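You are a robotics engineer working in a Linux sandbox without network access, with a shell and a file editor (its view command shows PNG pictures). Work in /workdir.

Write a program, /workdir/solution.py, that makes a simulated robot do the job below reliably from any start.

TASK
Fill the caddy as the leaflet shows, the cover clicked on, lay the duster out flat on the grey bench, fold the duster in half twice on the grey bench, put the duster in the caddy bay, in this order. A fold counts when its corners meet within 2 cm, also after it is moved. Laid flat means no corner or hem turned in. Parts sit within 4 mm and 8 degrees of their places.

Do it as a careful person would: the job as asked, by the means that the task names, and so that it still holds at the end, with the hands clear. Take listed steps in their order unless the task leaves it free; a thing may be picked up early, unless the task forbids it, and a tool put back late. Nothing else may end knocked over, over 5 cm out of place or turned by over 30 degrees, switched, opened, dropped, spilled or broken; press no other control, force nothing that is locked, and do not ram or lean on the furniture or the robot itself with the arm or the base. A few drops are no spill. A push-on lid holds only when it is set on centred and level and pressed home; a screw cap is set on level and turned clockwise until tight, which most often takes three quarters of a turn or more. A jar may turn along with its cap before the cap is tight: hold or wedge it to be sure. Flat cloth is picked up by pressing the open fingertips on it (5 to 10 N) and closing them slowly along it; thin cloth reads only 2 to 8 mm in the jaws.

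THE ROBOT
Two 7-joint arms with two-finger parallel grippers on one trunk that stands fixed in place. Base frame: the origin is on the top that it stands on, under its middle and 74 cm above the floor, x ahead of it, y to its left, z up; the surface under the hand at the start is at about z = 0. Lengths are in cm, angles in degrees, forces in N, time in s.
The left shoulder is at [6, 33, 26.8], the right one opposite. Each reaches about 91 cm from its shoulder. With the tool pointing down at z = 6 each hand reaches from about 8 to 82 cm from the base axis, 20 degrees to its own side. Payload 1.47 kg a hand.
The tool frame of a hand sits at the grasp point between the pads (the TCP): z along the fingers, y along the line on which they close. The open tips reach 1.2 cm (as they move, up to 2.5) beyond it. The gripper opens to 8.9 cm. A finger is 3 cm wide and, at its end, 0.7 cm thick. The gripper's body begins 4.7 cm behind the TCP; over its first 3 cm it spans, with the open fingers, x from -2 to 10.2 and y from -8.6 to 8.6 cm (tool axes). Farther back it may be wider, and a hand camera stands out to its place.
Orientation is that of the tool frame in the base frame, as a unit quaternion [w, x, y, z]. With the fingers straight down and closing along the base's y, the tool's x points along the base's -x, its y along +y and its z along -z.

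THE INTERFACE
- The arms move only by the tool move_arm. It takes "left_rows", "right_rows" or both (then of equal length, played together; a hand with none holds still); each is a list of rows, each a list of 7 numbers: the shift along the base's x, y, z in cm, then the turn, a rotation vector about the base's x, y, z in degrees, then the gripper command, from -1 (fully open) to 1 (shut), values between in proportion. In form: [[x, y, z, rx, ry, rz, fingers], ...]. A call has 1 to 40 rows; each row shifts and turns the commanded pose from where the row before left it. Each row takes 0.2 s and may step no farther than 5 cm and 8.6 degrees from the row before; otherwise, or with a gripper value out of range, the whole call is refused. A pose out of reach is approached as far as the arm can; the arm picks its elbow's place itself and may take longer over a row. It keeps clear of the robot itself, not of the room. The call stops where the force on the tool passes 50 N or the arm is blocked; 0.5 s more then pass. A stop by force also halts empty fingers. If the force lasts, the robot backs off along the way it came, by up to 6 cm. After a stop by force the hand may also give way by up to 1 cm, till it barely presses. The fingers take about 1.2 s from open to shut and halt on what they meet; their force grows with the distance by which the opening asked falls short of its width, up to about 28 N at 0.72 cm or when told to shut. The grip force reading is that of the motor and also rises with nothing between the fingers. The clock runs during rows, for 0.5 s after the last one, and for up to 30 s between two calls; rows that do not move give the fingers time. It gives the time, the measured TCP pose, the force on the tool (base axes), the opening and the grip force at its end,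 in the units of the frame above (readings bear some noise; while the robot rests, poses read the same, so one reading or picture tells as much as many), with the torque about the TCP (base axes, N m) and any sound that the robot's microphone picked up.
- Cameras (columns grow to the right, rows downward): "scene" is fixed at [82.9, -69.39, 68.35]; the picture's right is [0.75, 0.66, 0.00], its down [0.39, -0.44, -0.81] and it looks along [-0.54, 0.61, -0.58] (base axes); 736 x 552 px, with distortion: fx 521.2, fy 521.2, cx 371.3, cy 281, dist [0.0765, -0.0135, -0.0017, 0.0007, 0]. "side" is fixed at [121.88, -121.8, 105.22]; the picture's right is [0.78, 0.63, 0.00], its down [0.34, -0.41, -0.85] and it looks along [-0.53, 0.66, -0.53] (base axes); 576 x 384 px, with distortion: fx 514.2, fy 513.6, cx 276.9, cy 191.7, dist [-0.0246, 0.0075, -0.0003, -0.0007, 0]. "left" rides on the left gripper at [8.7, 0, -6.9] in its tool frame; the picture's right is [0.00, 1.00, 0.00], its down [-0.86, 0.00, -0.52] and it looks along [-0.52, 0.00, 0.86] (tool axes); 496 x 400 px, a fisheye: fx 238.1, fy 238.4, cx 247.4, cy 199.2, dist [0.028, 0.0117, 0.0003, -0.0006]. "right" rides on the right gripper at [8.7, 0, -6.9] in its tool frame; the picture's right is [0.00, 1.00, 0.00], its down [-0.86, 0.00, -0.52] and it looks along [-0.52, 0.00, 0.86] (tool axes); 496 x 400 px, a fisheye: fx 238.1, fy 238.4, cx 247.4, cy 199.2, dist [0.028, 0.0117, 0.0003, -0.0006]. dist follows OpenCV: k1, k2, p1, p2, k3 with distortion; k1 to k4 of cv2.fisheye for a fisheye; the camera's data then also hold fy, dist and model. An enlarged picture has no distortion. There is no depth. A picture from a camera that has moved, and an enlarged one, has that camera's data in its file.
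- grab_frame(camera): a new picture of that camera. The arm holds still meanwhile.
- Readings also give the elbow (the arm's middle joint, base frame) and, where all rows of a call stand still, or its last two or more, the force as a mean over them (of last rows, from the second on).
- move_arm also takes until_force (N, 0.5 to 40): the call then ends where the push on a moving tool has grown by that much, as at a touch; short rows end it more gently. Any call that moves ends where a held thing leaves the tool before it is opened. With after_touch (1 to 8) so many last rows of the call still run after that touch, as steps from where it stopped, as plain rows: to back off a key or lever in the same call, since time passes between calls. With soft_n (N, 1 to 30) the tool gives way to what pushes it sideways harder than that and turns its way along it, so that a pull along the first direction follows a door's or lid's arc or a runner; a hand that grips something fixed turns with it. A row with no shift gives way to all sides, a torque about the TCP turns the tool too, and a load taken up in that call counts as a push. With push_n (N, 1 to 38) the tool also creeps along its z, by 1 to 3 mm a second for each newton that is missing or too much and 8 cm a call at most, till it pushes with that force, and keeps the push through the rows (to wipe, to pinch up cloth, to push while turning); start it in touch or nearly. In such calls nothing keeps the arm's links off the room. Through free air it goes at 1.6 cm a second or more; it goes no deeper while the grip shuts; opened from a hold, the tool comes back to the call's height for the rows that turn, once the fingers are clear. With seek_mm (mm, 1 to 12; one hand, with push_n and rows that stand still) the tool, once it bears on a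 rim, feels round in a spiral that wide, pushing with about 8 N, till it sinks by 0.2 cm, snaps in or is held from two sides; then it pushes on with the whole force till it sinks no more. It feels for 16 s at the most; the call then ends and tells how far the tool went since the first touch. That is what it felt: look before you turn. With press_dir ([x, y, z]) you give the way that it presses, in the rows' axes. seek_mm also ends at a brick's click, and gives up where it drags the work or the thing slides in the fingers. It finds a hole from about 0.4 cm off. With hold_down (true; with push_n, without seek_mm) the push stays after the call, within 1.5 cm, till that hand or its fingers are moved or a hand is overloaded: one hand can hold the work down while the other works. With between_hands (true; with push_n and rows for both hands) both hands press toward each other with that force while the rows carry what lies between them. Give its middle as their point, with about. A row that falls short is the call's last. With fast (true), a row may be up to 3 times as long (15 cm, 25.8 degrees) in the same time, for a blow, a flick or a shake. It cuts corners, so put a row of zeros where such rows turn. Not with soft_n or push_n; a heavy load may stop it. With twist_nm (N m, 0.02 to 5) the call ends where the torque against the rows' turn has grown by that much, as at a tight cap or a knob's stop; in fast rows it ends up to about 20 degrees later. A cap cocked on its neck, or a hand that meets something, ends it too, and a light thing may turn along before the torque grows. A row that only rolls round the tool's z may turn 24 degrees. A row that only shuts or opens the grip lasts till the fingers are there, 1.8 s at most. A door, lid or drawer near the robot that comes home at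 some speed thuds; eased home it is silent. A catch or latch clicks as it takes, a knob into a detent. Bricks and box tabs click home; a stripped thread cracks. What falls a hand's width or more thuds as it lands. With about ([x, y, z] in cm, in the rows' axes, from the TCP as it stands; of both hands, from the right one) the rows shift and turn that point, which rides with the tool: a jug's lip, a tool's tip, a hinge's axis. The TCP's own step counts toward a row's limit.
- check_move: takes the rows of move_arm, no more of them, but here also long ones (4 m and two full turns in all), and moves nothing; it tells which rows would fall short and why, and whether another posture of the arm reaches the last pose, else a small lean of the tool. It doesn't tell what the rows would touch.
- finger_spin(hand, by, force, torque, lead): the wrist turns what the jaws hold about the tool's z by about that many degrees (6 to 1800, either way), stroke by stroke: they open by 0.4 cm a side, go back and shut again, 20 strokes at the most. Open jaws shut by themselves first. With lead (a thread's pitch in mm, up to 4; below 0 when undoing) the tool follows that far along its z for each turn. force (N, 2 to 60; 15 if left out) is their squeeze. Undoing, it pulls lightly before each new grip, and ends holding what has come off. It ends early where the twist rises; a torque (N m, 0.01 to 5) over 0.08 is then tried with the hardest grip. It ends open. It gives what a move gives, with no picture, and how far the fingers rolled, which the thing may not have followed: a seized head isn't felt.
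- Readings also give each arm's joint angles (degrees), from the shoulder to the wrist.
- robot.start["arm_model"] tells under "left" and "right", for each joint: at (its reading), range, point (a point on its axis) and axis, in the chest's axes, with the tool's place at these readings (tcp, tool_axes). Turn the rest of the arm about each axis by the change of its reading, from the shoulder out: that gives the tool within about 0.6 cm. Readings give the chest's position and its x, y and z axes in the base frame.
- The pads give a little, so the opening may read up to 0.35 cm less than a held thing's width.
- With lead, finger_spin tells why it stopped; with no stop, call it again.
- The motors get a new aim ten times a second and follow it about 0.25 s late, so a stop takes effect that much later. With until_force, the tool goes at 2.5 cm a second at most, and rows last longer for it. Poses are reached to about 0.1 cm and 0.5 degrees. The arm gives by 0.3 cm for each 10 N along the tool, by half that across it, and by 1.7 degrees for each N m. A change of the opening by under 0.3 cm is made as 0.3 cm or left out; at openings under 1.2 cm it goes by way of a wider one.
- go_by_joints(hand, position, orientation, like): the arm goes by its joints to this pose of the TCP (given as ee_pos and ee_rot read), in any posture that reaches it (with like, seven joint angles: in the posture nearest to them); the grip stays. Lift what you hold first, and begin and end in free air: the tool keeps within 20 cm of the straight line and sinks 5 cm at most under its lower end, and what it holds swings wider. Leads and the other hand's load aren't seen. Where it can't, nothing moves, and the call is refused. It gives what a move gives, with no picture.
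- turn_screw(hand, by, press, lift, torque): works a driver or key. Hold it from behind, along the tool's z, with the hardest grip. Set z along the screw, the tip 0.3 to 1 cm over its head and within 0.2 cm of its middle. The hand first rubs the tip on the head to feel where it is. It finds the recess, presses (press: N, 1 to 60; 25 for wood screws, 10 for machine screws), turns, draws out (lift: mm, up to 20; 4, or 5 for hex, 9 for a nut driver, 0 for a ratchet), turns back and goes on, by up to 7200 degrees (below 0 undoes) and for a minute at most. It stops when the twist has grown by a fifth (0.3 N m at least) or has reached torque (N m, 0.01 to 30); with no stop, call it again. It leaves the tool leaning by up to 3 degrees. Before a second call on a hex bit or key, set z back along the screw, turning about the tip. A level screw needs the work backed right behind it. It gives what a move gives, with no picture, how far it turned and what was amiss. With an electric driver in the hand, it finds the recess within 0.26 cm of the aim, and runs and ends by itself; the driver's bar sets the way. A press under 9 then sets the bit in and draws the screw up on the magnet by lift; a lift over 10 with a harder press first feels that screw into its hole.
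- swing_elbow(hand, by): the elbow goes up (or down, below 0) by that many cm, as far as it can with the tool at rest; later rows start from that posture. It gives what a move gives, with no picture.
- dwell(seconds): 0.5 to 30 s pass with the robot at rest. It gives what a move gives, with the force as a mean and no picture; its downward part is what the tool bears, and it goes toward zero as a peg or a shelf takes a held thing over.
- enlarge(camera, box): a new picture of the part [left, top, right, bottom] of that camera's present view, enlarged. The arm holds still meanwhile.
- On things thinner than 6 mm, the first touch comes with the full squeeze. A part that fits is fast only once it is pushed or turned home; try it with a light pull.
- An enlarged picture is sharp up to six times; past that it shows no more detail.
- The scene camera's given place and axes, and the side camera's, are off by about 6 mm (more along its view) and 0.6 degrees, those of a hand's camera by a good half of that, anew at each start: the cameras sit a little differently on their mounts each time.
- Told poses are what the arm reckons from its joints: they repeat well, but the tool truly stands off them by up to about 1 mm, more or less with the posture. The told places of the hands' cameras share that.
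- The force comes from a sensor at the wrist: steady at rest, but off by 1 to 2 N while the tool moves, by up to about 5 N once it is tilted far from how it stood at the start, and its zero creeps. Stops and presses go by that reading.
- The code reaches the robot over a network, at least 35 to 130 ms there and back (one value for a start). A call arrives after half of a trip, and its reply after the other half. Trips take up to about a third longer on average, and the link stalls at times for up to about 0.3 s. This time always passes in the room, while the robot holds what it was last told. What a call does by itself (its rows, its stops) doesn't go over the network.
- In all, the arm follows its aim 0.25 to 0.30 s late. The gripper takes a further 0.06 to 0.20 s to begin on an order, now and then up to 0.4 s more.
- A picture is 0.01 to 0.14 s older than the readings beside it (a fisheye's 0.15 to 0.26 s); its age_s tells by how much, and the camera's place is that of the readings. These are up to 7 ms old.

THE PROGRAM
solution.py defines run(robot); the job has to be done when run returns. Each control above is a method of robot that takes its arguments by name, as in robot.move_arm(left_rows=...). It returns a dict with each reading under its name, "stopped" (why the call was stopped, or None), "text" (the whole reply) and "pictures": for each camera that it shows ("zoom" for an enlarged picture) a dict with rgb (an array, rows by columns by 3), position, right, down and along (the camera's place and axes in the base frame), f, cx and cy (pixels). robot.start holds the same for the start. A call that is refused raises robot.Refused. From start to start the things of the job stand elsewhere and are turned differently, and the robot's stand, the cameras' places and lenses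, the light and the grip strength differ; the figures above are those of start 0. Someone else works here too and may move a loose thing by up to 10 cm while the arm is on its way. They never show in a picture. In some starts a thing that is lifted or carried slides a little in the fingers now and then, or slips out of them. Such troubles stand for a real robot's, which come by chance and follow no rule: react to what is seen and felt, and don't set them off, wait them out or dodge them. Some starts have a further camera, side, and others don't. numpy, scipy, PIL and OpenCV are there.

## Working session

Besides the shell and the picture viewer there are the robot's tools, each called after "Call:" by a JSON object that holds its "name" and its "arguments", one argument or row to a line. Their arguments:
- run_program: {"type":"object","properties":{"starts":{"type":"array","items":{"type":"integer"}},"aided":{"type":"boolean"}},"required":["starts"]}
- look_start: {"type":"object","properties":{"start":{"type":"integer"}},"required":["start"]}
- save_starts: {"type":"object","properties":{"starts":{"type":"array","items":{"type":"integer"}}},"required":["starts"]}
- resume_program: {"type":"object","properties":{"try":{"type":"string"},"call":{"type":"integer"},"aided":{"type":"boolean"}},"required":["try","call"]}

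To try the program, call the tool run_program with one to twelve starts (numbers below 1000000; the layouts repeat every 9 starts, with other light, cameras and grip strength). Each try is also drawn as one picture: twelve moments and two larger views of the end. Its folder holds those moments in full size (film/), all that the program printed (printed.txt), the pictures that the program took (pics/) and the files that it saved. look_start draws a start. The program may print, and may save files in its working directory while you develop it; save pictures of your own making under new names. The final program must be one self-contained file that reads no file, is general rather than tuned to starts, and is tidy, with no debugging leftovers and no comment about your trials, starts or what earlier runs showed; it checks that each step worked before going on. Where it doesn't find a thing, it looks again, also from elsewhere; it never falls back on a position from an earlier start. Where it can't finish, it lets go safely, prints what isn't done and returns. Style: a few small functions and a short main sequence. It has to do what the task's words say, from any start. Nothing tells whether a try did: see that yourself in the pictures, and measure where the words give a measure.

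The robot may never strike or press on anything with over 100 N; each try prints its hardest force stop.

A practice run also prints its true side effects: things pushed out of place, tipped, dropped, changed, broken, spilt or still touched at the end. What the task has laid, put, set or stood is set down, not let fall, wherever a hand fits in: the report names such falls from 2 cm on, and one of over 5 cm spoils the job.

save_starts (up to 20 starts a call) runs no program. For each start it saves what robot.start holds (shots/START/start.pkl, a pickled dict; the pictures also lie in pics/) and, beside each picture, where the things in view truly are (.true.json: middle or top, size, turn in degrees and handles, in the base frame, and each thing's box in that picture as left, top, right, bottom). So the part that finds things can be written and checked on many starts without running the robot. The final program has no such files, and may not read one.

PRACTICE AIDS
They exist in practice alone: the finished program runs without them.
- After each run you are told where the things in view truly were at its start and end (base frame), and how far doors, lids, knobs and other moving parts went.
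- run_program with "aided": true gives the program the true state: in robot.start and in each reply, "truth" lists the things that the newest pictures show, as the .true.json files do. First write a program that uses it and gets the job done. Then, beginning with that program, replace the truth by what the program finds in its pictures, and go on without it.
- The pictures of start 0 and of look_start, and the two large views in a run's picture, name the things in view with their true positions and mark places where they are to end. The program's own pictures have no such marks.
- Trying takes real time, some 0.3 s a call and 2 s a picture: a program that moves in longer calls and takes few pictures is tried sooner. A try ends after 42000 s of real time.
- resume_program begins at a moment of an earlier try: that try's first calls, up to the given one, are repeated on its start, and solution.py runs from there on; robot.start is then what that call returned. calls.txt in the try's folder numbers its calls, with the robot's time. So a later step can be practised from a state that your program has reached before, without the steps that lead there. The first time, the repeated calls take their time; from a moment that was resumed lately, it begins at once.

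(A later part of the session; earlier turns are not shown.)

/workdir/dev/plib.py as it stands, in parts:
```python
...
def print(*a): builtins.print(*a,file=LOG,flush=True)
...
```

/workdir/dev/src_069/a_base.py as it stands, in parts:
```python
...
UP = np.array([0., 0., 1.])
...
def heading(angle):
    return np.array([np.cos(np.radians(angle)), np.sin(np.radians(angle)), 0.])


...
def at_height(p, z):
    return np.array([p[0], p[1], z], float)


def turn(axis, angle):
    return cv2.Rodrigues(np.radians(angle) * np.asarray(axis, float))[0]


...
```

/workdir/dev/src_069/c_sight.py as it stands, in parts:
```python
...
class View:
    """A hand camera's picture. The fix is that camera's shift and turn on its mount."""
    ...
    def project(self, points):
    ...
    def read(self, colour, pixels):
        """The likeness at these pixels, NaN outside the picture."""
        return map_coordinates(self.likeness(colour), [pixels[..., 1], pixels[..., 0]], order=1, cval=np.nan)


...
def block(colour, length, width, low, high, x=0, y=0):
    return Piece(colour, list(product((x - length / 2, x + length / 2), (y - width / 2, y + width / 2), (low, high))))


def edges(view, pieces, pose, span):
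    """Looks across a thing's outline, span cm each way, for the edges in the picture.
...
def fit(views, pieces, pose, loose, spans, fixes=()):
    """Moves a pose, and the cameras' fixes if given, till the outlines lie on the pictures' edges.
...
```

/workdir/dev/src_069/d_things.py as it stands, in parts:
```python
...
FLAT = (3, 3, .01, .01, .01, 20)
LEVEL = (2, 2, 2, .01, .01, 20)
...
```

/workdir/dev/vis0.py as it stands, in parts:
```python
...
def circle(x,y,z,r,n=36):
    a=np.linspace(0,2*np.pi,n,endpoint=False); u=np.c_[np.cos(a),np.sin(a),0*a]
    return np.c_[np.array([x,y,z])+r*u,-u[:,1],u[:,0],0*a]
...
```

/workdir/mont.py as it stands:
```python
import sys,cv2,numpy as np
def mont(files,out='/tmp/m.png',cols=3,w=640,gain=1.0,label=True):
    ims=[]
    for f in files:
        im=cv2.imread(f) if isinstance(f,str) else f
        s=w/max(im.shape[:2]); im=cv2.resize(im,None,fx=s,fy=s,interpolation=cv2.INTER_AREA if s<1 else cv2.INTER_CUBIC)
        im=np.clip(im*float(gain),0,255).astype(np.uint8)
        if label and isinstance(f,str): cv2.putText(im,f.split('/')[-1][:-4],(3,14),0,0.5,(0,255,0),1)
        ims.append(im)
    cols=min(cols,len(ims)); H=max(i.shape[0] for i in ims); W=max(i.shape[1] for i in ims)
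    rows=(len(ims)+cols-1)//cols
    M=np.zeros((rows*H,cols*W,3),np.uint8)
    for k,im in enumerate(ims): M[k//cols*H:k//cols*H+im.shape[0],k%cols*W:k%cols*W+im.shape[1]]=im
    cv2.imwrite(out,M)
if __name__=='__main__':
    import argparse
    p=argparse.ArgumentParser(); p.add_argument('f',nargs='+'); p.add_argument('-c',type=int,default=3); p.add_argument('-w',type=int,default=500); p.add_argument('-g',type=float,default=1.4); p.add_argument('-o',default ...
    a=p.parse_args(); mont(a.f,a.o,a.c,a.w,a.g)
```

```bash
cd /workdir && cat src/g_duster.py src/h_fold.py
```

```text
# ---------------------------------------------------------------- seeing the duster

SIDE = 29.6
PITCH = .25


def evenly(points):
    """Points PITCH cm apart round a closed line."""
    points = np.vstack([points, points[:1]])
    marks = np.r_[0, np.cumsum(np.linalg.norm(np.diff(points, axis=0), axis=1))]
    return np.stack([np.interp(np.arange(0, marks[-1], PITCH), marks, values) for values in points.T], 1)


def trace(views, around, radius, level):
    """The outline, seen from above, of the largest yellow patch that the views agree on at a level."""
    across = np.arange(-radius, radius, radius / 250)
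    grid = np.stack(np.meshgrid(around[0] + across, around[1] + across, [level]), -1)[:, :, 0]
    cuts = []
    for view in views:
        ray = view.local(grid)
        above_fingers = ray[..., 1] < .16 * ray[..., 2]
        cuts.append(np.where(above_fingers, view.read('yellow', view.project(grid)), np.nan))
    mask = (np.fmin.reduce(cuts) > .5) & (np.isfinite(cuts).sum(0) > 1)
    lines = cv2.findContours(mask.astype(np.uint8), cv2.RETR_EXTERNAL, cv2.CHAIN_APPROX_NONE)[0]
    line = max(lines, key=cv2.contourArea, default=[])
    if len(line) * radius / 250 < SIDE:
        return None
    return evenly(gaussian_filter(grid[line[::-1, 0, 1], line[::-1, 0, 0]] * (1, 1, 0), (1, 0), mode='wrap'))


def middle(outline):
    return (outline.min(0) + outline.max(0)) / 2


def see_duster(eyes, level):
    """The duster's outline, counter-clockwise, and the views. It is looked for where it was last, then all over."""
    for place in [eyes.duster, eyes.duster, (30, 0, 0), (35, 30, 0), (30, -30, 0)]:
        for _ in range(3):
            views = eyes.look(np.array(place), 52, 3, distance=48)
            outline = trace(views, place, 30, level)
            if outline is None:
                break
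            seen_whole = np.linalg.norm(outline - place, axis=1).max() < 25
            place = eyes.duster = middle(outline)
            if seen_whole:
                return outline, views
    raise Setback('the duster is not to be found')


def box_of(outline, along):
    """The corners of the quadrangle that an outline follows, and how far it strays from it.

    They run counter-clockwise; the side from the first to the second is the one that faces along the direction.
    """
    corners = np.c_[cv2.boxPoints(cv2.minAreaRect(outline[:, :2].astype(np.float32))), np.zeros(4)]
    corners = np.roll(corners, -np.argmax(unit(corners + np.roll(corners, -1, 0) - 2 * corners.mean(0)) @ along), 0)
    for band in (2, 1):
        sides = []
        for start, end in zip(corners, np.roll(corners, -1, 0)):
            way = unit(end - start)
            share, off = (outline - start) @ way / np.linalg.norm(end - start), (outline - start) @ np.cross(way, UP)
            near = outline[(np.abs(share - .5) < .45) & (np.abs(off) < band), :2]
            if len(near) < 10:
                return corners, np.inf
            dx, dy, x, y = cv2.fitLine(near, cv2.DIST_HUBER, .2, .01, .01)[:, 0]
            sides.append(np.cross((x, y, 1), (x + dx, y + dy, 1)))
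        corners = np.cross(np.roll(sides, 1, 0), sides)
        corners = corners / corners[:, 2:] * (1, 1, 0)
    apart = np.linalg.norm(evenly(corners)[:, None] - outline, axis=2)
    return corners, max(apart.min(0).max(), apart.min(1).max())


def creasing(views, corners):
    """How strongly dark lines, as of a hem that is turned back, show on top of the twice folded duster."""
    shares = np.linspace(0, 1, 150)[:, None]
    grid = np.linspace(corners[0] + shares * (corners[1] - corners[0]), corners[3] + shares * (corners[2] - corners[3]), 150)
    strengths = []
    for view in views:
        columns, rows = view.project(grid + 2.5 * UP).T
        shade = map_coordinates(np.log(view.rgb[..., :2].sum(2)), [rows, columns], order=1, mode='nearest')
        strengths.append(np.percentile((gaussian_filter(shade, 3.5) - gaussian_filter(shade, 1))[25:-25, 25:-25], 99.5))
    return np.median(strengths)


def tips_of(outline):
    """The outline's pointed places: how like a corner each is, where it is, and the ways that its edges run."""
    def edges_at(length):
        return [unit(np.roll(outline, k * int(length / PITCH), 0) - outline) for k in (-1, 1)]

    def angles(length):
        ahead, behind = edges_at(length)
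        return np.degrees(np.arctan2(np.cross(ahead, behind)[:, 2], (ahead * behind).sum(1))) % 360

    sharp, wide, ways = angles(1), angles(3), edges_at(4.5)
    blend = (sharp + wide) / 2
    for k in np.nonzero((blend == minimum_filter1d(blend, int(5 / PITCH), mode='wrap')) & (blend < 145))[0]:
        yield -(abs(sharp[k] - 95) + abs(wide[k] - 90)) / 40, outline[k], [way[k] for way in ways]


def lanes(eyes):
    """The best free squares between the things on the bench: cost, middle and direction away from the robot."""
    rims, found = {}, []
    for name, piece in (('caddy', SHAPES['caddy'][0]), ('board', SHAPES['board'][1])):
        p, axes = eyes.poses[name]
        rims[name] = evenly(p + piece.points[[0, 2, 6, 4]] @ axes.T)[::4] * (1, 1, 0)
    for name, feet in (('bases', [(*arm.shoulder[:2], 7) for arm in eyes.rig.arms.values()]), ('mast', MAST)):
        rims[name] = np.array([(x, y, 0) + r * heading(a) for x, y, r, *_ in feet for a in range(0, 360, 30)])
    bench = ConvexHull(np.vstack(list(rims.values()))[:, :2]).equations
    middles = np.array(list(product(range(15, 60), range(-30, 31), [0.])))
    for yaw in bearing(eyes.poses['caddy'][1][:, 0]) + np.arange(0, 360, 7.5):
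        if heading(yaw)[0] < .45:
            continue
        axes = turn(UP, yaw)
        room = {name: np.abs((rim - middles[:, None]) @ axes).max(2).min(1) - SIDE / 2 for name, rim in rims.items()}
        over = (middles[:, :2] @ bench[:, :2].T + bench[:, 2] + np.abs(bench[:, :2] @ axes[:2]).sum(1) * SIDE / 2).max(1)
        cost = np.maximum(over - 3, 0) + sum(weight * np.maximum(wish - room[name], 0) for name, wish, weight in (
            ('board', 1, 3), ('caddy', .5, 3), ('caddy', 1.5, 1), ('caddy', 6, .1), ('bases', 16, .4), ('mast', 12, .2)))
        found.append((cost.min(), middles[cost.argmin()], heading(yaw)))
    return sorted(found, key=lambda lane: lane[0])[:8]


# ---------------------------------------------------------------- handling the duster

PINCH = 4.5
BITE = .9
HELD = 4.2
LAYER = .45
LOW = 1.5
DOUBLE_PINCH = 4.9, .25
STACK_PINCH = 8.7, .2
INSET = 6
SHORT = 4.8
SNUG = -.3, 1.3
BAY = np.array([4, 0, .6])
# The duster's sides after no, one and two folds, and how far its outline may stray from them.
SIZES = [((SIDE, SIDE), 1), ((30, 14.7), 2), ((14.8, 14.8), 2.3)]
OVER_RIM = [(-14, 29, 0, 0), (-14, 11, 0, 0), (-8, 7, 0, 0), (-3.5, 5, 0, 0), (5.1, 4.4, 0, 0), (4.5, 2, 0, 0), (4.5, .8, 0, 0),
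            (1.1, 1.5, 0, 8.7), (1.1, 15, 0, 8.7)]
PAT = [(-3.2, 18, 0, 8.7), (-3.2, 4, 7, 8.7), (-3.2, .9, 7, 8.7), (-4.7, .9, 7, 5.7), (-3.2, 1.2, 7, 8.7), (-3.2, 5, 7, 8.7)]
TRAIL = [(-2, 36, 0, 0), (-8, 32, 0, 0), (3, 17, 0, 0), (15, 2, 0, 0), (15, -.3, 0, 0), (17, 1.5, 0, 4), (17, 15, 0, 4)]
HOLDS = list(product((1, -1), (0, -12, 12, -24, 24)))
ROLLS = {True: [(15, 0), (40, 0)], False: [(15, 0), (30, -15)]}
MILD = [hold for hold in HOLDS if abs(hold[1]) < 20]


def across(outward, side, tilt):
    """Tool axes that close along a direction, with the camera on one side or the other."""
    return down(bearing(outward) + 90 * side, tilt)


def ways_along(origin, ahead, axes, steps):
    """Waypoints for the fingertips, each given as distance ahead, height, forward lean of the wrist and opening."""
    return [by_tips(origin + far * ahead + z * UP, lean(bearing(ahead), roll) @ axes, width) for far, z, roll, width in steps]


def pinch_ways(hem, outward, hold, width=PINCH, bite=BITE):
    """Four waypoints: down onto the cloth with the outer finger just inside a hem, and up again shut."""
    return ways_along(hem - bite * outward, -outward, across(outward, *hold),
                      [(9, 18, 0, width), (width / 2, 5, 0, width), (width / 2, .5, 0, width), (width - .3, 3.5, 0, 0)])


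def set_down_ways(hem, outward, axes, z):
    """Nine waypoints that put a pinched hem down at a place, undo the pinch and stroke its pleat out."""
    return ways_along(hem - HELD * outward, outward, axes,
                      [(1.3, z + 1.5, 0, 0), (0, z - .3, 0, 0), (0, -.3, 0, 0), (2.3, z, 0, 5), (2.3, 5, 0, 5),
                       (-3.2, 5, 0, 1.3), (-3.2, .2, 0, 1.3), (0, .5, 0, 7.7), (0, 15, 0, 7.7)])


def trail_ways(hem, ahead, axes, roll):
    """Four waypoints that trail the hanging duster ahead, its lower hem coming to lie at a place."""
    return ways_along(hem, ahead, axes, [(3, 33, roll, 0), (-2, 27, roll, 0), (4, 23.3, roll, 0), (20, 6.5, 0, 0)])


def part(stroke, first, last=None):
    return {hand: path[first:last] for hand, path in stroke.items()}


def rub(rig, stroke, force):
    """Presses the fingertips on the cloth at a waypoint, and opens or shuts them along it for the next one.

    Shut fingers first part a little and settle. Then the hand shifts so that the inner finger stays put.
    """
    rig.move(part(stroke, 0, 1), .5, until_force=3)
    first = max(rig.asked[hand] or max(rig.width(hand) + .8, 1.3) for hand in stroke)
    last = max(next(iter(stroke.values()))[1][2], .5)
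    widths = np.r_[np.arange(first, max(last, 1.2), np.copysign(.45, last - first)), [last] * 4]
    rows = {}
    for hand, (here, there, *_) in stroke.items():
        way = unit(at_height(there[0] - here[0], 0))
        rows[hand] = [[0, 0, 0, 0, 0, 0, width] for width in [here[2]] * 4 + [first] * 7] + [
            [*way * abs(now - then) / 2 + (tip_length(now) - tip_length(then)) * UP, 0, 0, 0, now * (now > 1.2)]
            for then, now in zip(widths, widths[1:])]
    rig.play(rows, push_n=force, press_dir=[0, 0, -1])


def pinch(rig, stroke, layers):
    """Takes up so many layers of cloth by a stroke's first waypoints."""
    rig.move(part(stroke, 1, 2))
    rub(rig, part(stroke, 2), 10)
    if any(not LAYER * (layers - .5) < rig.width(hand) < 3 for hand in stroke):
        rub(rig, {hand: [rig.pose(hand), path[2]] for hand, path in stroke.items()}, 7)
        raise Setback('the pinch missed the cloth')


def lay(rig, stroke):
    """Takes the cloth through a stroke whose last three waypoints let go of it."""
    rig.move(part(stroke, 0, -3), 1.5, LAYER / 2)
    rig.move(part(stroke, -3, -2), .4)
    rig.move(part(stroke, -2), 2)


def lay_pressed(rig, stroke, force=7):
    """Takes the cloth through a stroke, and undoes the pinch with the fingertips pressed on it."""
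    rig.move(part(stroke, 0, -3), 1.5, LAYER / 2)
    rub(rig, part(stroke, -3), force)
    rig.move(part(stroke, -1))


def lay_smooth(rig, stroke):
    """Takes the cloth through a stroke that ends with setting its hem down."""
    lay_pressed(rig, part(stroke, 0, -4))
    lay_pressed(rig, part(stroke, -4), 4)


def spread_paths(corner, inward, along, hem, ahead, asides):
    """The (cost, path) options for a hand that takes a corner, with the trailing at each of two distances aside."""
    for hold, later, (roll, last) in product(HOLDS, HOLDS, ROLLS[ahead[0] > 0]):
        axes = lean(bearing(ahead), last) @ across(ahead, *later)
        path = pinch_ways(corner + 1.5 * along, -inward, hold)
        path += ways_along(corner + 1.5 * along, inward, path[0][1], [(7, 13, 0, 0)])
        narrow, wide = (trail_ways(hem + aside, ahead, axes, roll) + set_down_ways(hem + aside + SIDE * ahead, ahead, axes, LOW)
                        for aside in asides)
        path = [(*wide[0][:2], PINCH)] + path[1:] + narrow + narrow[3::-1] + wide
        twist = Rotation.from_matrix(axes @ path[1][1].T).magnitude()
        if twist < 2.6:
            yield twist + 2 * (hold[0] != later[0]) + (abs(hold[1]) + abs(later[1]) + roll / 4 + abs(last)) / 40, path


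def spreads(rig, squares, tips):
    """The strokes that could lay the duster out by the two ends of a hem, on the best of the squares that will do."""
    (_, first, (onward, first_in)), (_, second, (second_in, back)) = tips
    corners = (first, first_in, onward), (second, second_in, back)
    narrow = np.linalg.norm(np.subtract(*(corner + HELD * inward + 1.5 * along for corner, inward, along in corners))) / 2
    options = []
    for (cost, place, away), sign in product(squares, (1, -1)):
        ahead, left = sign * away, np.cross(UP, away)
        if len(options) < 80 and unit(np.cross(second - first, UP)) @ ahead > -.4:
            paths = {hand: list(spread_paths(*corner, place - SIDE / 2 * ahead, ahead,
                                             np.outer([np.clip(narrow - .5, 7, 12), 14], side * left)))
                     for hand, side, corner in zip(HANDS, (1, -1), corners[::-sign])}
            options += [(cost + extra, stroke, place, ahead) for extra, stroke in rig.pairs(paths)]
    return options


def spread(rig, eyes, options):
    """Lifts the duster with both hands, pulls it taut between them and lays it out."""
    _, stroke, place, ahead = rig.take_up(options)
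    pinch(rig, stroke, 1)
    eyes.duster, eyes.trailed = place, ahead
    rig.move(part(stroke, 3, 6), 2.5, LAYER / 2)
    rig.move(part(stroke, 22, 23), .4, LAYER / 2, until_force=2)
    narrow, wide = (np.linalg.norm(stroke['left'][k][0] - stroke['right'][k][0]) for k in (5, 22))
    share = max(np.linalg.norm(rig.pose('left')[0] - rig.pose('right')[0]) - .6 - narrow, 0) / (wide - narrow)
    lay_smooth(rig, {h: [between(*ways, share) for ways in zip(path[6:18], path[23:])] for h, path in stroke.items()})


def first_fold_paths(hem, onward, spine, ahead):
    """The (cost, path) options for a hand that lifts the duster by the middle of a hem and trails both halves out."""
    for (side, tilt), later, roll in product(HOLDS, (0, -12, 12), (45, 30)):
        path = pinch_ways(hem, onward, (side, tilt), bite=-PINCH / 2)
        path += ways_along(hem, onward, path[0][1], [(-2, 16, 0, 0)])
        path += ways_along(spine, ahead, across(ahead, side, tilt + later), [
            (-24, 16, 0, 0), (-12, 11.5, roll / 2, 0), (-3, 3.5, roll, 0), (0, 1.3, roll, 0),
            (-.5, 2, roll, 3), (3, 7, roll, 3), (3, 16, 10, 3)])
        yield abs(tilt) / 25 + abs(later) / 12 + (45 - roll) / 7, path


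def first_folds(rig, squares, corners):
    """The strokes that could fold the flat duster."""
    options, hems = [], (corners + np.roll(corners, -1, 0)) / 2
    hems += 1.5 * unit(corners.mean(0) - hems)
    for (cost, place, away), sign in product(squares, (1, -1)):
        ahead, left = sign * away, np.cross(UP, away)
        if len(options) < 160:
            ends = np.roll(hems, -np.argmax(hems @ left), 0)[::2]
            onward, half = sign * np.cross(unit(ends[0] - ends[1]), UP), np.linalg.norm(ends[0] - ends[1]) / 2 - .3
            strip = place + [(12, 15, 0), (-3, 15, 0), (-3, -15, 0), (12, -15, 0)] @ turn(UP, bearing(ahead)).T
            cost += 3 * (rig.choose(second_folds(strip)) is None)
            paths = {hand: list(first_fold_paths(end, onward, place + 12 * ahead + side * half * left, ahead))
                     for hand, end, side in zip(HANDS, ends, (1, -1))}
            options += [(cost + extra, stroke, -ahead) for extra, stroke in rig.pairs(paths)]
    return options


def fold_once(rig, eyes, corners):
    """Folds the flat duster. Gives the way that the hems come to face."""
    _, stroke, way = rig.take_up(first_folds(rig, lanes(eyes), corners))
    pinch(rig, stroke, 1)
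    lay(rig, part(stroke, 3))
    return way


def second_folds(corners):
    """The strokes that could fold a strip's third side onto its first, where the pinched hem flips flat as it is let go."""
    start, end = corners[2:].mean(0), corners[:2].mean(0)
    ahead = unit(end - start)
    for hand, (side, tilt), later in product(HANDS, HOLDS, (0, -12, 12)):
        axes = across(-ahead, side, tilt + later)
        path = pinch_ways(start, -ahead, (side, tilt), *DOUBLE_PINCH)
        path += ways_along(start, ahead, axes, [(8.6, 7, 12, 0), (15.6, 9.5, 28, 0)])
        path += ways_along(end - SHORT * ahead, ahead, axes,
                           [(-3.3, 7, 35, 0), (0, 3, 35, 0), (-.9, 3.7, 35, 3.2), (2, 7.5, 35, 3.2), (2, 15, 15, 3.2)])
        yield abs(tilt) / 25 + abs(later) / 8, {hand: path}


def fold_again(rig, corners):
    _, stroke = rig.take_up(second_folds(np.roll(corners, 1, 0)))
    pinch(rig, stroke, 2)
    lay(rig, part(stroke, 3))


def sweeps(corners):
    """The strokes that could brush a turned-back hem out toward the first side."""
    ahead = np.cross(unit(corners[1] - corners[0]), UP)
    for hand, hold in product(HANDS, MILD):
        steps = [(-12, 18, 0, 1.5), (-12, 3.8, 0, 1.5), (-8, 3, 0, 1.5), (.5, 2.8, 0, 1.5), (.5, 15, 0, 1.5)]
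        yield abs(hold[1]) / 12, {hand: ways_along(.4 * corners[0] + .6 * corners[1], ahead, across(ahead, *hold), steps)}


def carries(rig, cost, hand, lift, paths):
    """The option, if any is safe, of a lifting stroke and the best of some strokes to go on with."""
    now = rig.posture(hand, lift[-1])
    best = rig.choose([(cost + np.abs(rig.posture(hand, path[0]) - now).max() / 120, {hand: path}) for path in paths], ['caddy'])
    return [(best[0], {hand: lift}, best[1])] if best else []


def carry(rig, eyes, options, layers):
    """Lifts the duster with one hand and lays it down elsewhere. Gives the turn that it got."""
    _, lift, onward = rig.take_up(options, ['caddy'])
    pinch(rig, lift, layers)
    rig.move(part(lift, 3), 1.5, LAYER / 2)
    rig.begin(onward)
    hand, = lift
    eyes.duster = at_height(onward[hand][-5][0], 0)
    lay_pressed(rig, onward)
    return onward[hand][0][1] @ lift[hand][0][1].T


def pat(rig, corners):
    """Pats the hems that the second fold brought together: one finger rests on the duster, the other pushes its edge."""
    outward = unit(corners[0] - corners[1])
    edge = corners[0] - 1.3 * np.cross(UP, outward)
    options = [(abs(hold[1]) / 12, {hand: ways_along(edge, outward, across(outward, *hold), PAT)})
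               for hand, hold in product(HANDS, MILD)]
    if rig.choose(options):
        _, stroke = rig.take_up(options)
        rig.move(part(stroke, 1, 2))
        rig.move(part(stroke, 2), .3)


def shelvings(rig, eyes, corners):
    """The ways to lift the folded duster next to its loose corners and trail it into the bay."""
    along = unit(corners[1] - corners[0])
    hem, outward = corners[0] + INSET * along, np.cross(along, UP)
    p, axes = eyes.poses['caddy']
    frames = [axes @ turn(UP, quarter) for quarter in (90, 180, 270)]
    for hand, hold in product(HANDS, MILD):
        lift = pinch_ways(hem, outward, hold, *STACK_PINCH)
        lift += ways_along(hem, -outward, lift[0][1], [(13, 11, 0, 0), (13, 29, 0, 0)])
        yield from carries(rig, abs(hold[1]) / 12, hand, lift, [
            ways_along(p + axes @ BAY + frame @ (0, INSET - 6.3, 0), frame[:, 0], across(frame[:, 0], *hold), OVER_RIM)
            for frame in frames])


def nudges(eyes, corners):
    """The strokes that could slide the duster's loose corners snug into a corner of the bay."""
    p, axes = eyes.poses['caddy']
    hems = unit(corners[0] + corners[1] - corners[2] - corners[3])
    twist = turn(UP, (bearing(axes[:, 0]) - bearing(hems) + 45) % 90 - 45)
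    sides = np.array([hems, np.cross(hems, UP)])
    start = corners[0] - (4.8, 4.8) @ sides
    end = at_height(p + axes @ BAY, 0) + twist @ (np.add(SNUG, 4.6) @ sides)
    for hand, hold in product(HANDS, MILD):
        axes = across(hems, *hold)
        yield abs(hold[1]) / 12, {hand: [by_tips(start + z * UP, axes, 5) for z in (18, 6, 1.5)]
                                  + [by_tips(end + z * UP, twist @ axes, 5) for z in (2.7, 18)]}


def nudge(rig, eyes, corners):
    _, stroke = rig.take_up(nudges(eyes, corners), ['caddy'])
    rig.move(part(stroke, 1, 2))
    rig.move(part(stroke, 2, 3), .5, until_force=3)
    rig.move(part(stroke, 3, 4), .3, push_n=4, press_dir=[0, 0, -1])
    rig.move(part(stroke, 4))


def hauls(rig, eyes, outline, loose):
    """The ways to lift the top layer alone, best by a loose corner, so that the duster falls open, and trail it over the bench."""
    (_, place, away), *_ = lanes(eyes)
    for (like, corner, (along, inward)), hand, hold in product(tips_of(outline), HANDS, MILD):
        lift = pinch_ways(corner + 2.2 * along, -inward, hold, min(3 + rig.whim / 2, PINCH), .8)
        lift += ways_along(corner, inward, lift[0][1], [(7, 33, 0, 0)])
        yield from carries(rig, abs(hold[1]) / 12 - like + np.linalg.norm(corner - loose) / 10, hand, lift, [
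            ways_along(place, ahead, across(ahead, side, 0), TRAIL)
            for ahead in (turn(UP, 30) @ away, turn(UP, -30) @ away) for side in (1, -1)])


def hem_ends(eyes, outline):
    """Pairs of the outline's pointed places, counter-clockwise, with the doubt that they are the two ends of a hem.

    The hem that trailed in the last laying is the one to trust.
    """
    tips, rated = list(tips_of(outline)), []
    for i, j in permutations(range(len(tips)), 2):
        (one, here, _), (other, there, _) = tips[i], tips[j]
        length = np.linalg.norm(there - here)
        straight = np.linalg.norm(np.linspace(here, there, 20)[:, None] - outline, axis=2).min(1).max() < 2
        passed = sum(max(0, 1 + tip[0] / 1.5) for tip in (tips * 2)[i + 1:j + len(tips) * (j < i)])
        if 14 < length < SIDE + 2:
            rated.append((3 * passed - one - other - 2 * (straight and length > SIDE - 3) + (here + there) @ eyes.trailed / 20
                          + eyes.rig.chance.random() * eyes.rig.whim / 4, (tips[i], tips[j])))
    return sorted(rated, key=lambda entry: entry[0])


def open_out(rig, eyes, outline, loose, folded):
    """Spreads the duster with both hands. If it is folded, stays doubled or is out of their reach, one shakes it out."""
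    squares, options, areas = lanes(eyes), [], eyes.areas
    areas.append(cv2.contourArea(outline[:, :2].astype(np.float32)) / SIDE ** 2)
    doubled = folded or len(areas) > 3 and max(areas[-3:]) < min(max(areas[:-3]) + .08, .7)
    for doubt, tips in hem_ends(eyes, outline):
        if not doubled and all(cost > 3 * doubt + 4 for cost, *_ in options):
            options += [(cost + 3 * doubt, *rest) for cost, *rest in spreads(rig, squares, tips)]
    if options:
        spread(rig, eyes, options)
    else:
        areas.clear()
        carry(rig, eyes, hauls(rig, eyes, outline, loose), 1)


def tend_duster(rig, eyes, steps):
    """Looks at the duster and takes it one step further; steps lists those made since it lay flat."""
    folds = steps.count('folded')
    outline, views = see_duster(eyes, 1.8 if folds == 2 else .3)
    if folds == 2:
        outline = evenly(outline[ConvexHull(outline[:, :2]).vertices])
    corners, stray = box_of(outline, eyes.hems)
    sides, slack = SIZES[folds]
    stray = max(stray, *np.abs(np.linalg.norm(corners - np.roll(corners, -1, 0), axis=1) - sides * 2))
    creased = folds == 2 and 'nudged' not in steps and creasing(views, corners) > .08
    p, axes = eyes.poses['caddy']
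    outside = np.abs((outline - p) @ axes - BAY).max() - 10.2
    if stray > slack or rig.whim > (1 if creased else 3):
        open_out(rig, eyes, outline, corners[0], folds > 0)
        steps.clear()
    elif folds == 0:
        eyes.hems = fold_once(rig, eyes, corners)
        steps.append('folded')
    elif folds == 1:
        fold_again(rig, corners)
        steps.append('folded')
    elif creased:
        rig.move(rig.take_up(sweeps(np.roll(corners, 1, 0)), ['caddy'])[1], 1.5)
        raise Setback('a hem was turned back')
    elif outside > 3:
        pat(rig, corners)
        eyes.hems = carry(rig, eyes, shelvings(rig, eyes, corners), 4) @ eyes.hems
    elif outside > 0 or 'nudged' not in steps:
        steps.append('nudged')
        nudge(rig, eyes, corners)
    else:
        return True
    return False
```

```bash
cd /workdir && cat dev/vload.py dev/pv.py dev/spy.py dev/cspy.py; ls runs/069_start212; grep -n "eraser" runs/069_start212/printed.txt | head -40
```

```text
import pickle,glob,sys,time
sys.path.insert(0,'/workdir')
from mont import mont
for f in sorted(glob.glob('/workdir/src/*.py')): exec(open(f).read())
np.set_printoptions(precision=2,suppress=True,linewidth=200)
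def data():
    for f in sorted(glob.glob('/workdir/runs/036*/views.pkl')): yield f.split('/')[-2][-2:],pickle.load(open(f,'rb'))
# python3 dev/pv.py RUN NAME x,y,z n1,n2,.. : crops of the views round a point, with the likeness maps
exec(open('/workdir/dev/vload.py').read())
D=pickle.load(open('/workdir/runs/%s/views.pkl'%sys.argv[1],'rb')); P=np.array(eval(sys.argv[3]),float); N=eval('[%s]'%sys.argv[4]); rows=[[] for _ in range(1+len(SHAPES[sys.argv[2]]))]
for v in D:
    if v['n'] not in N: continue
    V=View(v['pic'],v['hand'],v['fix']); c=V.project(P); r=V.picture['f']*6/np.linalg.norm(P-V.origin); g=np.linspace(-r,r,200).astype(np.float32); X,Y=np.meshgrid(g+np.float32(c[0]),g+np.float32(c[1]))
    rows[0].append(cv2.remap(v['pic']['rgb'],X,Y,cv2.INTER_LINEAR)[...,::-1].copy())
    for k,p in enumerate(SHAPES[sys.argv[2]]):
        L=cv2.remap(V.likeness(p.colour).astype(np.float32),X,Y,cv2.INTER_LINEAR,borderMode=cv2.BORDER_REPLICATE); rows[k+1].append(cv2.cvtColor(np.clip(110+100*(L-np.median(L)),0,255).astype(np.uint8),cv2.COLOR_GRAY2BGR))
mont(sum(rows,[]),cols=len(rows[0]),w=180)

# ---- dev spy
import builtins, pickle, time
np.set_printoptions(precision=2,suppress=True,linewidth=200)
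_LOG=open('log.txt','w'); _RIG=[]; _VIEWS=[]
def note(*a): builtins.print('[%.0f #%d]'%(_RIG[0].now['t'],_N[0]) if _RIG else '',*a,file=_LOG,flush=True)
def print(*a): note('PRINT',*a); builtins.print(*a)
_N=[0]
def _wrap(owner,name,show):
    f=owner[name] if isinstance(owner,dict) else getattr(owner,name)
    def g(*a,**k):
        r=f(*a,**k); show(r,*a,**k); return r
    if isinstance(owner,dict): owner[name]=g
    else: setattr(owner,name,g)
class _Robot:
    def __init__(s,r): s._r=r; s.start=r.start; s.Refused=r.Refused
    def __getattr__(s,n):
        def f(**k):
            _N[0]+=1
            try: x=getattr(s._r,n)(**k)
            except s.Refused as e: note('REFUSED',n,{a:np.round(b,1).tolist() if a!='hand' else b for a,b in k.items() if 'rows' not in a},str(e)[:100]); raise
            s.last=x
            ex=[l[:160] for l in x['text'].split('\n') if not l.startswith(('t:','left_','right_','chest','hardest','head pan','stops so','stopped','left joints','right joints'))] if n in('move_arm','go_by_joints') else []
            if n in('move_arm','go_by_joints') and (x['stopped'] or ex or len([a for a in k if 'rows' not in a]) and n=='move_arm'):
                note(' ',n,{a:b for a,b in k.items() if 'rows' not in a and n=='move_arm'},*[f"{h[0]} {np.array(x[h+'_ee_pos'])} F{np.array(x[h+'_force']).round(1)} w{x[h+'_grip_width']}" for h in HANDS if h+'_rows' in k or k.get('hand')==h],(x['stopped'] or '')[:60],*ex)
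            return x
        return f
_wrap(Rig,'__init__',lambda r,s,*a:_RIG.append(s))
_IN=[0]
_find=find
def find(views,name,*a):
    _IN[0]=1; r=_find(views,name,*a); _IN[0]=0
    note('find',name,r[0] and r[0][0],r[0] and 'yaw %.0f up %.2f'%(bearing(r[0][1][:,0]),r[0][1][2,2]),'%.2f'%r[1]); return r
_wrap(globals(),'fit',lambda r,views,pieces,pose,*a:_IN[0] or note('fit',len(views),[n for n in SHAPES if SHAPES[n] is pieces or SEATED[n] is pieces],r[0][0]-pose[0],'%.2f'%r[1]))
_wrap(Eyes,'shoot',lambda v,s,h,*a:_VIEWS.append(dict(n=_N[0],hand=h,pic=v.picture,fix=v.fix.copy(),truth=s.rig.robot.last.get('truth'),poses=dict(s.poses))))
_wrap(Rig,'choose',lambda r,s,*a,**k:r and len(next(iter(r[1].values())))>1 and note('chose %.2f'%r[0],list(r[1]),'room',s.margins([r[1]],*a[1:],**k)))
_run=run
def run(robot):
    t0=time.time()
    try: _run(_Robot(robot))
    finally:
        note('END real %.0f'%(time.time()-t0)); pickle.dump(_VIEWS,open('views.pkl','wb'))

# ---- dev cloth spy
_P={}
def _truth():
    for t in _RIG[0].robot.last.get('truth') or []:
        if t['name']=='duster': return t
def _rel(t):
    c=np.array(t['own_corners']); D=np.linalg.norm(c[:,None,:2]-c[:,:2],axis=2)
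    return 'open %.2f top %.1f '%(t['lies_open'],t['top_z'])+str(c.round(1).tolist()).replace(' ','')+' d '+str(np.sort(D[np.triu_indices(4,1)]).round(1))
def _saw(r,*a):
    t=_truth(); _VIEWS[-1]['outline']=r[0]
    note('SEE',t and _rel(t))
_wrap(globals(),'see_duster',_saw)
_wrap(globals(),'box_of',lambda r,*a:note('BOX',str(r[0][:,:2].round(1).tolist()).replace(' ',''),'stray %.1f'%r[1]))
for _n in ('spread','fold_once','fold_again','carry'): _wrap(globals(),_n,lambda r,*a,n=_n:note('DID',n))
def _who(p):
    t=_truth()
    if not t: return '?'
    d=np.linalg.norm(np.array(t['own_corners'])*(1,1,0)-p,axis=1); return 'c%d:%.1f'%(d.argmin(),d.min())
_wrap(globals(),'hem_ends',lambda G,rig,outline:note('TIPS',*['%.1f %s'%(s,_who(p)) for s,p,_ in tips_of(outline)]))
_wrap(globals(),'spreads',lambda o,rig,sq,tips:note('TRY',*[_who(t[1]) for t in tips],len(o)))
_EV=[]
def _ev(kind,**k): _EV.append(dict(kind=kind,n=_N[0],par={a:globals()[a] for a in _P.get('names',())},**k)); pickle.dump(_EV,open('events.pkl','wb'))
_pinch=pinch
def pinch(rig,stroke,layers):
    t=_truth()
    try: _pinch(rig,stroke,layers)
    finally: _ev('pinch',layers=layers,stroke=stroke,truth=t,w={h:rig.width(h) for h in stroke},pose={h:rig.pose(h) for h in stroke})
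_wrap(globals(),'see_duster',lambda r,*a:_ev("see",outline=r[0],truth=_truth()))
_wrap(globals(),'creasing',lambda r,*a:note('CREASE %.3f'%r))
for _n in ('fold_once','fold_again','carry'): _wrap(globals(),_n,lambda r,*a:_ev('lay',r=r,stroke=[e for e in _EV if e['kind']=='pinch'][-1]['stroke']))
def resume_from(path):
    def fill(rig,eyes):
        D=pickle.load(open(path,'rb'))
        for v in D: eyes.fix[v['hand']][:]=v['fix']
        for n,p in D[-1]['poses'].items(): eyes.note(n,p)
        return True
    globals()['fill_caddy']=fill
_SN=[]; _SC={}; _EYES=[]
_wrap(Eyes,'__init__',lambda r,s,*a:_EYES.append(s))
def _jpg(rgb,w=400): return cv2.imencode('.jpg',cv2.resize(rgb[...,::-1],(w,w*rgb.shape[0]//rgb.shape[1]),interpolation=cv2.INTER_AREA))[1]
def snap(rig,tag,hands,scene=True,span=16):
    T=[rig.pose(h)[0]+2.4*rig.pose(h)[1][:,2] for h in hands]
    for h,t in zip(hands,T):
        _SN.append((tag,_N[0],h,_jpg(_EYES[0].shoot(h,t-UP,span).picture['rgb']))); _VIEWS.pop()
    if scene:
        P=rig.robot.start['pictures'].get('scene') or rig.robot.grab_frame(camera='scene')['pictures']['scene']
        d=np.mean(T,0)-P['position']; z=d@P['along']; c=np.array([P['cx']+P['f']*(d@P['right'])/z,P['cy']+P['f']*(d@P['down'])/z]); r=P['f']*(6+16*len(hands))/2/z
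        c=np.clip(c,r,np.array(P['rgb'].shape[1::-1])-1-r)
        _SN.append((tag,_N[0],'scene',_jpg(rig.robot.enlarge(camera='scene',box=np.r_[c-r,c+r].astype(int).tolist())['pictures']['zoom']['rgb'],500)))
    t=_truth(); note('SNAP',tag,*[x.round(1) for x in T],t and str(np.round(t['own_corners'],1).tolist()).replace(' ',''))
    pickle.dump(_SN,open('snaps.pkl','wb'))
_wrap(globals(),'nudge',lambda r,*a:(note('DID nudge'),_ev('lay',r=np.eye(3),stroke={'left':0})))
_wrap(globals(),'pat',lambda r,*a:note('DID pat'))
calls.txt
events.pkl
film
film.png
log.txt
pics
printed.txt
snaps.pkl
solution.py
views.pkl
1:Setback (placing the eraser): it slipped out of the fingers
2:Setback (placing the eraser): the eraser has moved
3:Setback (placing the eraser): the eraser has moved
4:Setback (placing the eraser): the eraser has moved
5:Setback (placing the eraser): the eraser has moved
6:Setback (placing the eraser): the eraser has moved
7:Setback (placing the eraser): the eraser has moved
8:Setback (placing the eraser): the eraser needs another grip
9:Setback (placing the eraser): the eraser is not in the fingers
```

```bash
cd /workdir && grep -n "eraser" runs/069_start212/log.txt | cut -c1-170 | tail -60
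```

```text
105:[668 #351] find eraser [45.69 16.02  3.19] yaw -159 up -1.00 0.44
106:[680 #358] find eraser [48.02 15.42  3.96] yaw -68 up -1.00 0.15
107:[694 #365] find eraser None None 0.00
108:[703 #370] find eraser None None 0.00
109:[716 #377] find eraser None None 0.00
110:[730 #385] find eraser [45.62 16.03  3.12] yaw -159 up -1.00 0.43
111:[742 #392] find eraser None None 0.00
112:[754 #398] find eraser None None 0.00
113:[765 #405] find eraser [45.66 15.96  3.16] yaw 21 up -1.00 0.56
117:[773 #408] fit 1 ['eraser'] [-0.   0.1 -0. ] 0.32
118:[775 #410] fit 1 ['eraser'] [0.03 0.22 0.  ] 0.27
119:[775 #410] PRINT Setback (placing the eraser): the eraser has moved
121:[786 #416] fit 2 ['eraser'] [0. 0. 0.] 0.00
122:[799 #423] find eraser None None 0.00
123:[816 #431] find eraser [45.72 15.87  3.08] yaw -159 up -1.00 0.40
124:[831 #438] find eraser None None 0.00
125:[854 #447] find eraser None None 0.00
126:[862 #453] find eraser None None 0.00
127:[878 #460] find eraser None None 0.00
128:[891 #467] find eraser None None 0.00
129:[903 #473] find eraser None None 0.00
130:[916 #480] find eraser [43.78 14.58  5.03] yaw -66 up -1.00 0.27
131:[926 #486] find eraser [45.59 16.08  3.36] yaw -159 up -1.00 0.63
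139:[937 #490] fit 1 ['eraser'] [-0.06 -0.04 -0.  ] 0.33
140:[939 #492] fit 1 ['eraser'] [-0.05 -0.02 -0.  ] 0.25
141:[939 #492] PRINT Setback (placing the eraser): the eraser has moved
143:[952 #500] fit 2 ['eraser'] [0. 0. 0.] 0.00
144:[970 #507] find eraser [43.22 16.26  4.66] yaw -69 up -1.00 0.28
145:[982 #513] find eraser [45.66 16.04  3.18] yaw 21 up -1.00 0.39
146:[995 #520] find eraser None None 0.00
147:[1005 #526] find eraser [45.73 16.02  3.35] yaw -159 up -1.00 0.69
155:[1024 #532] fit 1 ['eraser'] [-0.18  0.03 -0.  ] 0.33
156:[1025 #534] fit 1 ['eraser'] [-0.22  0.16 -0.  ] 0.26
157:[1025 #534] PRINT Setback (placing the eraser): the eraser has moved
159:[1041 #542] fit 2 ['eraser'] [0. 0. 0.] 0.00
160:[1061 #553] find eraser None None 0.00
161:[1066 #557] find eraser [45.72 15.97  3.34] yaw 21 up -1.00 0.56
165:[1078 #563] fit 1 ['eraser'] [-0.15  0.05 -0.  ] 0.31
166:[1079 #565] fit 1 ['eraser'] [-0.06  0.29  0.  ] 0.27
167:[1079 #565] PRINT Setback (placing the eraser): the eraser has moved
169:[1094 #573] fit 2 ['eraser'] [ 0.  0. -0.] 0.00
170:[1108 #580] find eraser [43.84 15.43  3.55] yaw -73 up -1.00 0.17
171:[1125 #588] find eraser None None 0.00
172:[1148 #597] find eraser None None 0.00
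173:[1158 #602] find eraser None None 0.00
174:[1165 #606] find eraser [50.44 17.84  2.64] yaw 14 up -1.00 0.11
175:[1170 #610] find eraser [45.77 16.    3.37] yaw 20 up -1.00 0.53
188:[1190 #615] fit 1 ['eraser'] [-0.12 -0.13 -0.  ] 0.56
189:[1192 #617] fit 1 ['eraser'] [ 0.21 -0.32 -0.  ] 0.67
192:[1214 #625] PRINT Setback (placing the eraser): the eraser needs another grip
194:[1231 #634] fit 2 ['eraser'] [0. 0. 0.] 0.00
195:[1247 #642] find eraser [ 39.8  -32.21   2.93] yaw 46 up 0.00 0.74
198:[1253 #646] fit 1 ['eraser'] [ 0.16 -0.18 -0.  ] 0.75
199:[1254 #648] fit 1 ['eraser'] [ 0.32 -0.33 -0.  ] 0.65
201:[1260 #650] PRINT Setback (placing the eraser): the eraser is not in the fingers
203:[1281 #660] fit 2 ['eraser'] [0. 0. 0.] 0.00
204:[1293 #665] find eraser [ 41.56 -23.38   2.81] yaw 48 up 0.00 0.66
207:[1298 #668] fit 1 ['eraser'] [ 0.15 -0.14 -0.  ] 0.76
208:[1300 #670] fit 1 ['eraser'] [ 0.25 -0.18 -0.  ] 0.79
214:[1362 #689] fit 2 ['eraser'] [ 0.09 -0.28 -0.06] 0.81
```

```bash
cd /workdir && cat > dev/er.py <<'EOF'
exec(open('/workdir/dev/vload.py').read())
D=pickle.load(open('/workdir/runs/069_start212/views.pkl','rb')); P=np.array([45.66,16,3.2])
for v in D:
    if not 340<v['n']<620: continue
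    V=View(v['pic'],v['hand'],v['fix']); c=V.project(P); H,W=V.rgb.shape[:2]
    if not(20<c[0]<W-20 and 20<c[1]<H-20): continue
    def col(p):
        c=V.project(np.array(p,float)).astype(int); return V.rgb[max(c[1]-1,0):c[1]+2,max(c[0]-1,0):c[0]+2].reshape(-1,3).mean(0)
    f=col(P); b=np.median([col(at_height(P+8*heading(a),0)) for a in range(0,360,30)],0)
    print(v['n'],v['hand'],f.round(),b.round(),'ratio',(f/b).round(2))
EOF
python3 dev/er.py 2>/dev/null
```

```text
341 right [93. 93. 96.] [130. 129. 128.] ratio [0.72 0.72 0.75]
346 left [86. 85. 89.] [106. 107. 106.] ratio [0.8  0.79 0.84]
351 right [88. 87. 91.] [120. 120. 121.] ratio [0.73 0.72 0.75]
356 left [86. 86. 90.] [105. 106. 106.] ratio [0.82 0.81 0.85]
358 left [90. 89. 93.] [119. 120. 121.] ratio [0.75 0.74 0.77]
368 left [88. 87. 91.] [nan nan nan] ratio [nan nan nan]
372 left [71. 70. 73.] [113. 113. 113.] ratio [0.63 0.62 0.65]
377 right [89. 88. 92.] [125. 126. 125.] ratio [0.71 0.7  0.74]
380 right [89. 88. 92.] [124. 123. 123.] ratio [0.72 0.72 0.75]
385 left [73. 73. 76.] [106. 106. 107.] ratio [0.69 0.69 0.71]
396 left [97. 95. 99.] [132. 132. 133.] ratio [0.73 0.72 0.74]
400 left [72. 71. 74.] [108. 106. 104.] ratio [0.66 0.67 0.71]
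405 right [89. 88. 92.] [125. 125. 124.] ratio [0.71 0.71 0.74]
408 right [89. 87. 92.] [123. 123. 123.] ratio [0.72 0.71 0.74]
410 right [93. 92. 96.] [128. 127. 124.] ratio [0.73 0.72 0.77]
414 right [87. 85. 89.] [ 97. 102. 102.] ratio [0.89 0.84 0.88]
416 right [93. 92. 97.] [130. 129. 129.] ratio [0.72 0.71 0.75]
421 left [75. 74. 77.] [125. 126. 126.] ratio [0.6  0.59 0.61]
423 left [87. 86. 90.] [118. 119. 119.] ratio [0.74 0.72 0.75]
427 right [85. 84. 88.] [115. 115. 115.] ratio [0.74 0.73 0.77]
431 left [88. 87. 92.] [126. 127. 129.] ratio [0.7  0.69 0.71]
450 right [94. 93. 97.] [129. 128. 128.] ratio [0.73 0.72 0.75]
453 right [91. 90. 94.] [128. 129. 128.] ratio [0.71 0.7  0.73]
458 left [87. 87. 91.] [126. 126. 127.] ratio [0.7  0.69 0.71]
460 left [74. 74. 77.] [106. 107. 107.] ratio [0.7  0.69 0.72]
471 left [90. 89. 93.] [nan nan nan] ratio [nan nan nan]
473 left [94. 93. 97.] [129. 128. 129.] ratio [0.73 0.73 0.75]
475 left [93. 92. 96.] [121. 122. 122.] ratio [0.76 0.75 0.78]
480 right [89. 89. 93.] [125. 124. 124.] ratio [0.72 0.71 0.75]
483 right [ 98.  97. 102.] [128. 129. 129.] ratio [0.77 0.76 0.79]
486 right [100.  99. 103.] [nan nan nan] ratio [nan nan nan]
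490 right [93. 91. 96.] [129. 129. 129.] ratio [0.72 0.71 0.74]
492 right [91. 91. 95.] [126. 125. 124.] ratio [0.72 0.73 0.76]
498 left [82. 81. 84.] [ 98. 104. 104.] ratio [0.83 0.78 0.81]
500 left [94. 93. 97.] [134. 134. 134.] ratio [0.7  0.7  0.72]
505 right [90. 89. 93.] [124. 124. 123.] ratio [0.72 0.71 0.76]
507 right [86. 85. 89.] [116. 117. 118.] ratio [0.74 0.73 0.75]
511 left [85. 84. 88.] [113. 114. 115.] ratio [0.75 0.74 0.77]
513 left [86. 85. 88.] [104. 104. 104.] ratio [0.83 0.81 0.85]
532 right [90. 89. 93.] [125. 125. 126.] ratio [0.72 0.71 0.74]
534 right [84. 83. 87.] [115. 115. 112.] ratio [0.73 0.73 0.78]
540 left [91. 89. 93.] [127. 127. 127.] ratio [0.71 0.7  0.73]
542 left [91. 90. 94.] [130. 129. 130.] ratio [0.7  0.7  0.72]
548 right [92. 91. 95.] [125. 125. 126.] ratio [0.74 0.73 0.75]
553 left [70. 70. 72.] [117. 118. 118.] ratio [0.6  0.59 0.61]
555 left [80. 80. 83.] [110. 111. 112.] ratio [0.73 0.72 0.74]
557 left [95. 95. 99.] [126. 125. 125.] ratio [0.76 0.76 0.79]
563 right [91. 90. 94.] [126. 127. 127.] ratio [0.72 0.71 0.74]
565 right [88. 87. 91.] [119. 119. 117.] ratio [0.74 0.73 0.78]
571 left [84. 83. 87.] [106. 106. 106.] ratio [0.79 0.78 0.82]
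573 left [83. 82. 86.] [119. 118. 119.] ratio [0.7  0.7  0.72]
578 right [94. 94. 97.] [124. 124. 125.] ratio [0.76 0.75 0.78]
580 right [93. 92. 96.] [126. 127. 128.] ratio [0.73 0.72 0.75]
584 left [75. 74. 78.] [102. 102. 103.] ratio [0.73 0.73 0.76]
588 right [70. 69. 72.] [116. 117. 118.] ratio [0.6  0.59 0.61]
600 left [89. 88. 92.] [nan nan nan] ratio [nan nan nan]
604 left [89. 88. 91.] [120. 121. 121.] ratio [0.74 0.73 0.75]
606 left [74. 73. 76.] [123. 124. 124.] ratio [0.6  0.59 0.61]
608 left [86. 86. 90.] [119. 119. 121.] ratio [0.73 0.72 0.75]
610 left [89. 89. 92.] [128. 128. 130.] ratio [0.7  0.69 0.71]
615 right [82. 81. 84.] [99. 99. 99.] ratio [0.83 0.82 0.85]
617 right [86. 86. 87.] [97. 98. 98.] ratio [0.89 0.88 0.9 ]
```

```bash
cd /workdir && cat > dev/er.py <<'EOF'
exec(open('/workdir/dev/vload.py').read())
D=pickle.load(open('/workdir/runs/069_start212/views.pkl','rb')); P=np.array([45.66,16,3.2])
Vs=[(v['n'],View(v['pic'],v['hand'],v['fix'])) for v in D]
pose=P,turn(UP,-159)@turn((180,0,0),1)
_l=View.likeness
for gain,tint,L,W in [(2.2,0,6.9,3.5),(2.2,0,7.1,3.75),(3,0,7.1,3.75),(2.2,8,7.1,3.75),(2.2,8,7.0,3.65),(2.2,8,6.9,3.55)]:
    def lk(self,c):
        if c=='felt':
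            if c not in self.maps: self.maps[c]=-gain*np.log(self.rgb.max(2))-2*_l(self,'red')+np.clip(tint*np.log(self.rgb[...,2]/self.rgb[...,1]),-.5,.5)
            return self.maps[c]
        return _l(self,c)
    View.likeness=lk
    for n,V in Vs: V.maps.pop('felt',None)
    sh=[block('red', 6.9, 3.55, .7, 3.15), block('felt', L, W, 0, .7)]
    out=[]
    for N in (351,385,405,431,486,513,526,557,610):
        k=[n for n,_ in Vs].index(N); r=fit([Vs[k-1][1],Vs[k][1]],sh,pose,LEVEL,np.geomspace(2,.2,7)); out.append(r[1])
    o2=[fit([dict(Vs)[N]],sh,pose,FLAT,[1,.6,.3,.2])[1] for N in (408,410,490,492,532,534,563,565)]
    print(gain,tint,L,W,np.array(out),np.array(o2))
V=dict(Vs)[410]; p=fit([V],sh,pose,FLAT,[1,.6,.3,.2])[0]; ims=[]
for N in (410,431,513):
    V=dict(Vs)[N]; p=fit([V],sh,pose,FLAT,[1,.6,.3,.2])[0]
    pts,_,_,cl=edges(V,sh,p,.1); im=V.picture['rgb'][...,::-1].copy()
    for q,c in zip(V.project(pts),cl): cv2.circle(im,tuple(int(x) for x in q),2,(0,int(255*c),int(255*(1-c))),-1)
    c=V.project(P).astype(int); r=int(V.picture['f']*6/np.linalg.norm(P-V.origin)); ims.append(im[max(c[1]-r,0):c[1]+r,max(c[0]-r,0):c[0]+r])
mont(ims,cols=3,w=400)
EOF
python3 dev/er.py
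```

```text
2.2 0 6.9 3.5 [0.43 0.43 0.55 0.4  0.63 0.41 0.69 0.55 0.52] [0.33 0.27 0.33 0.26 0.33 0.26 0.33 0.26]
2.2 0 7.1 3.75 [0.46 0.52 0.57 0.44 0.63 0.46 0.7  0.58 0.56] [0.37 0.4  0.37 0.38 0.31 0.39 0.37 0.4 ]
3 0 7.1 3.75 [0.5  0.55 0.6  0.48 0.66 0.51 0.73 0.61 0.6 ] [0.41 0.47 0.35 0.44 0.34 0.45 0.41 0.47]
2.2 8 7.1 3.75 [0.53 0.58 0.62 0.5  0.68 0.52 0.72 0.62 0.62] [0.44 0.53 0.43 0.49 0.36 0.51 0.42 0.53]
2.2 8 7.0 3.65 [0.52 0.58 0.63 0.48 0.7  0.48 0.74 0.64 0.64] [0.4  0.36 0.4  0.34 0.4  0.36 0.4  0.36]
2.2 8 6.9 3.55 [0.53 0.55 0.61 0.48 0.69 0.47 0.73 0.64 0.62] [0.4  0.35 0.4  0.34 0.4  0.36 0.4  0.35]
```

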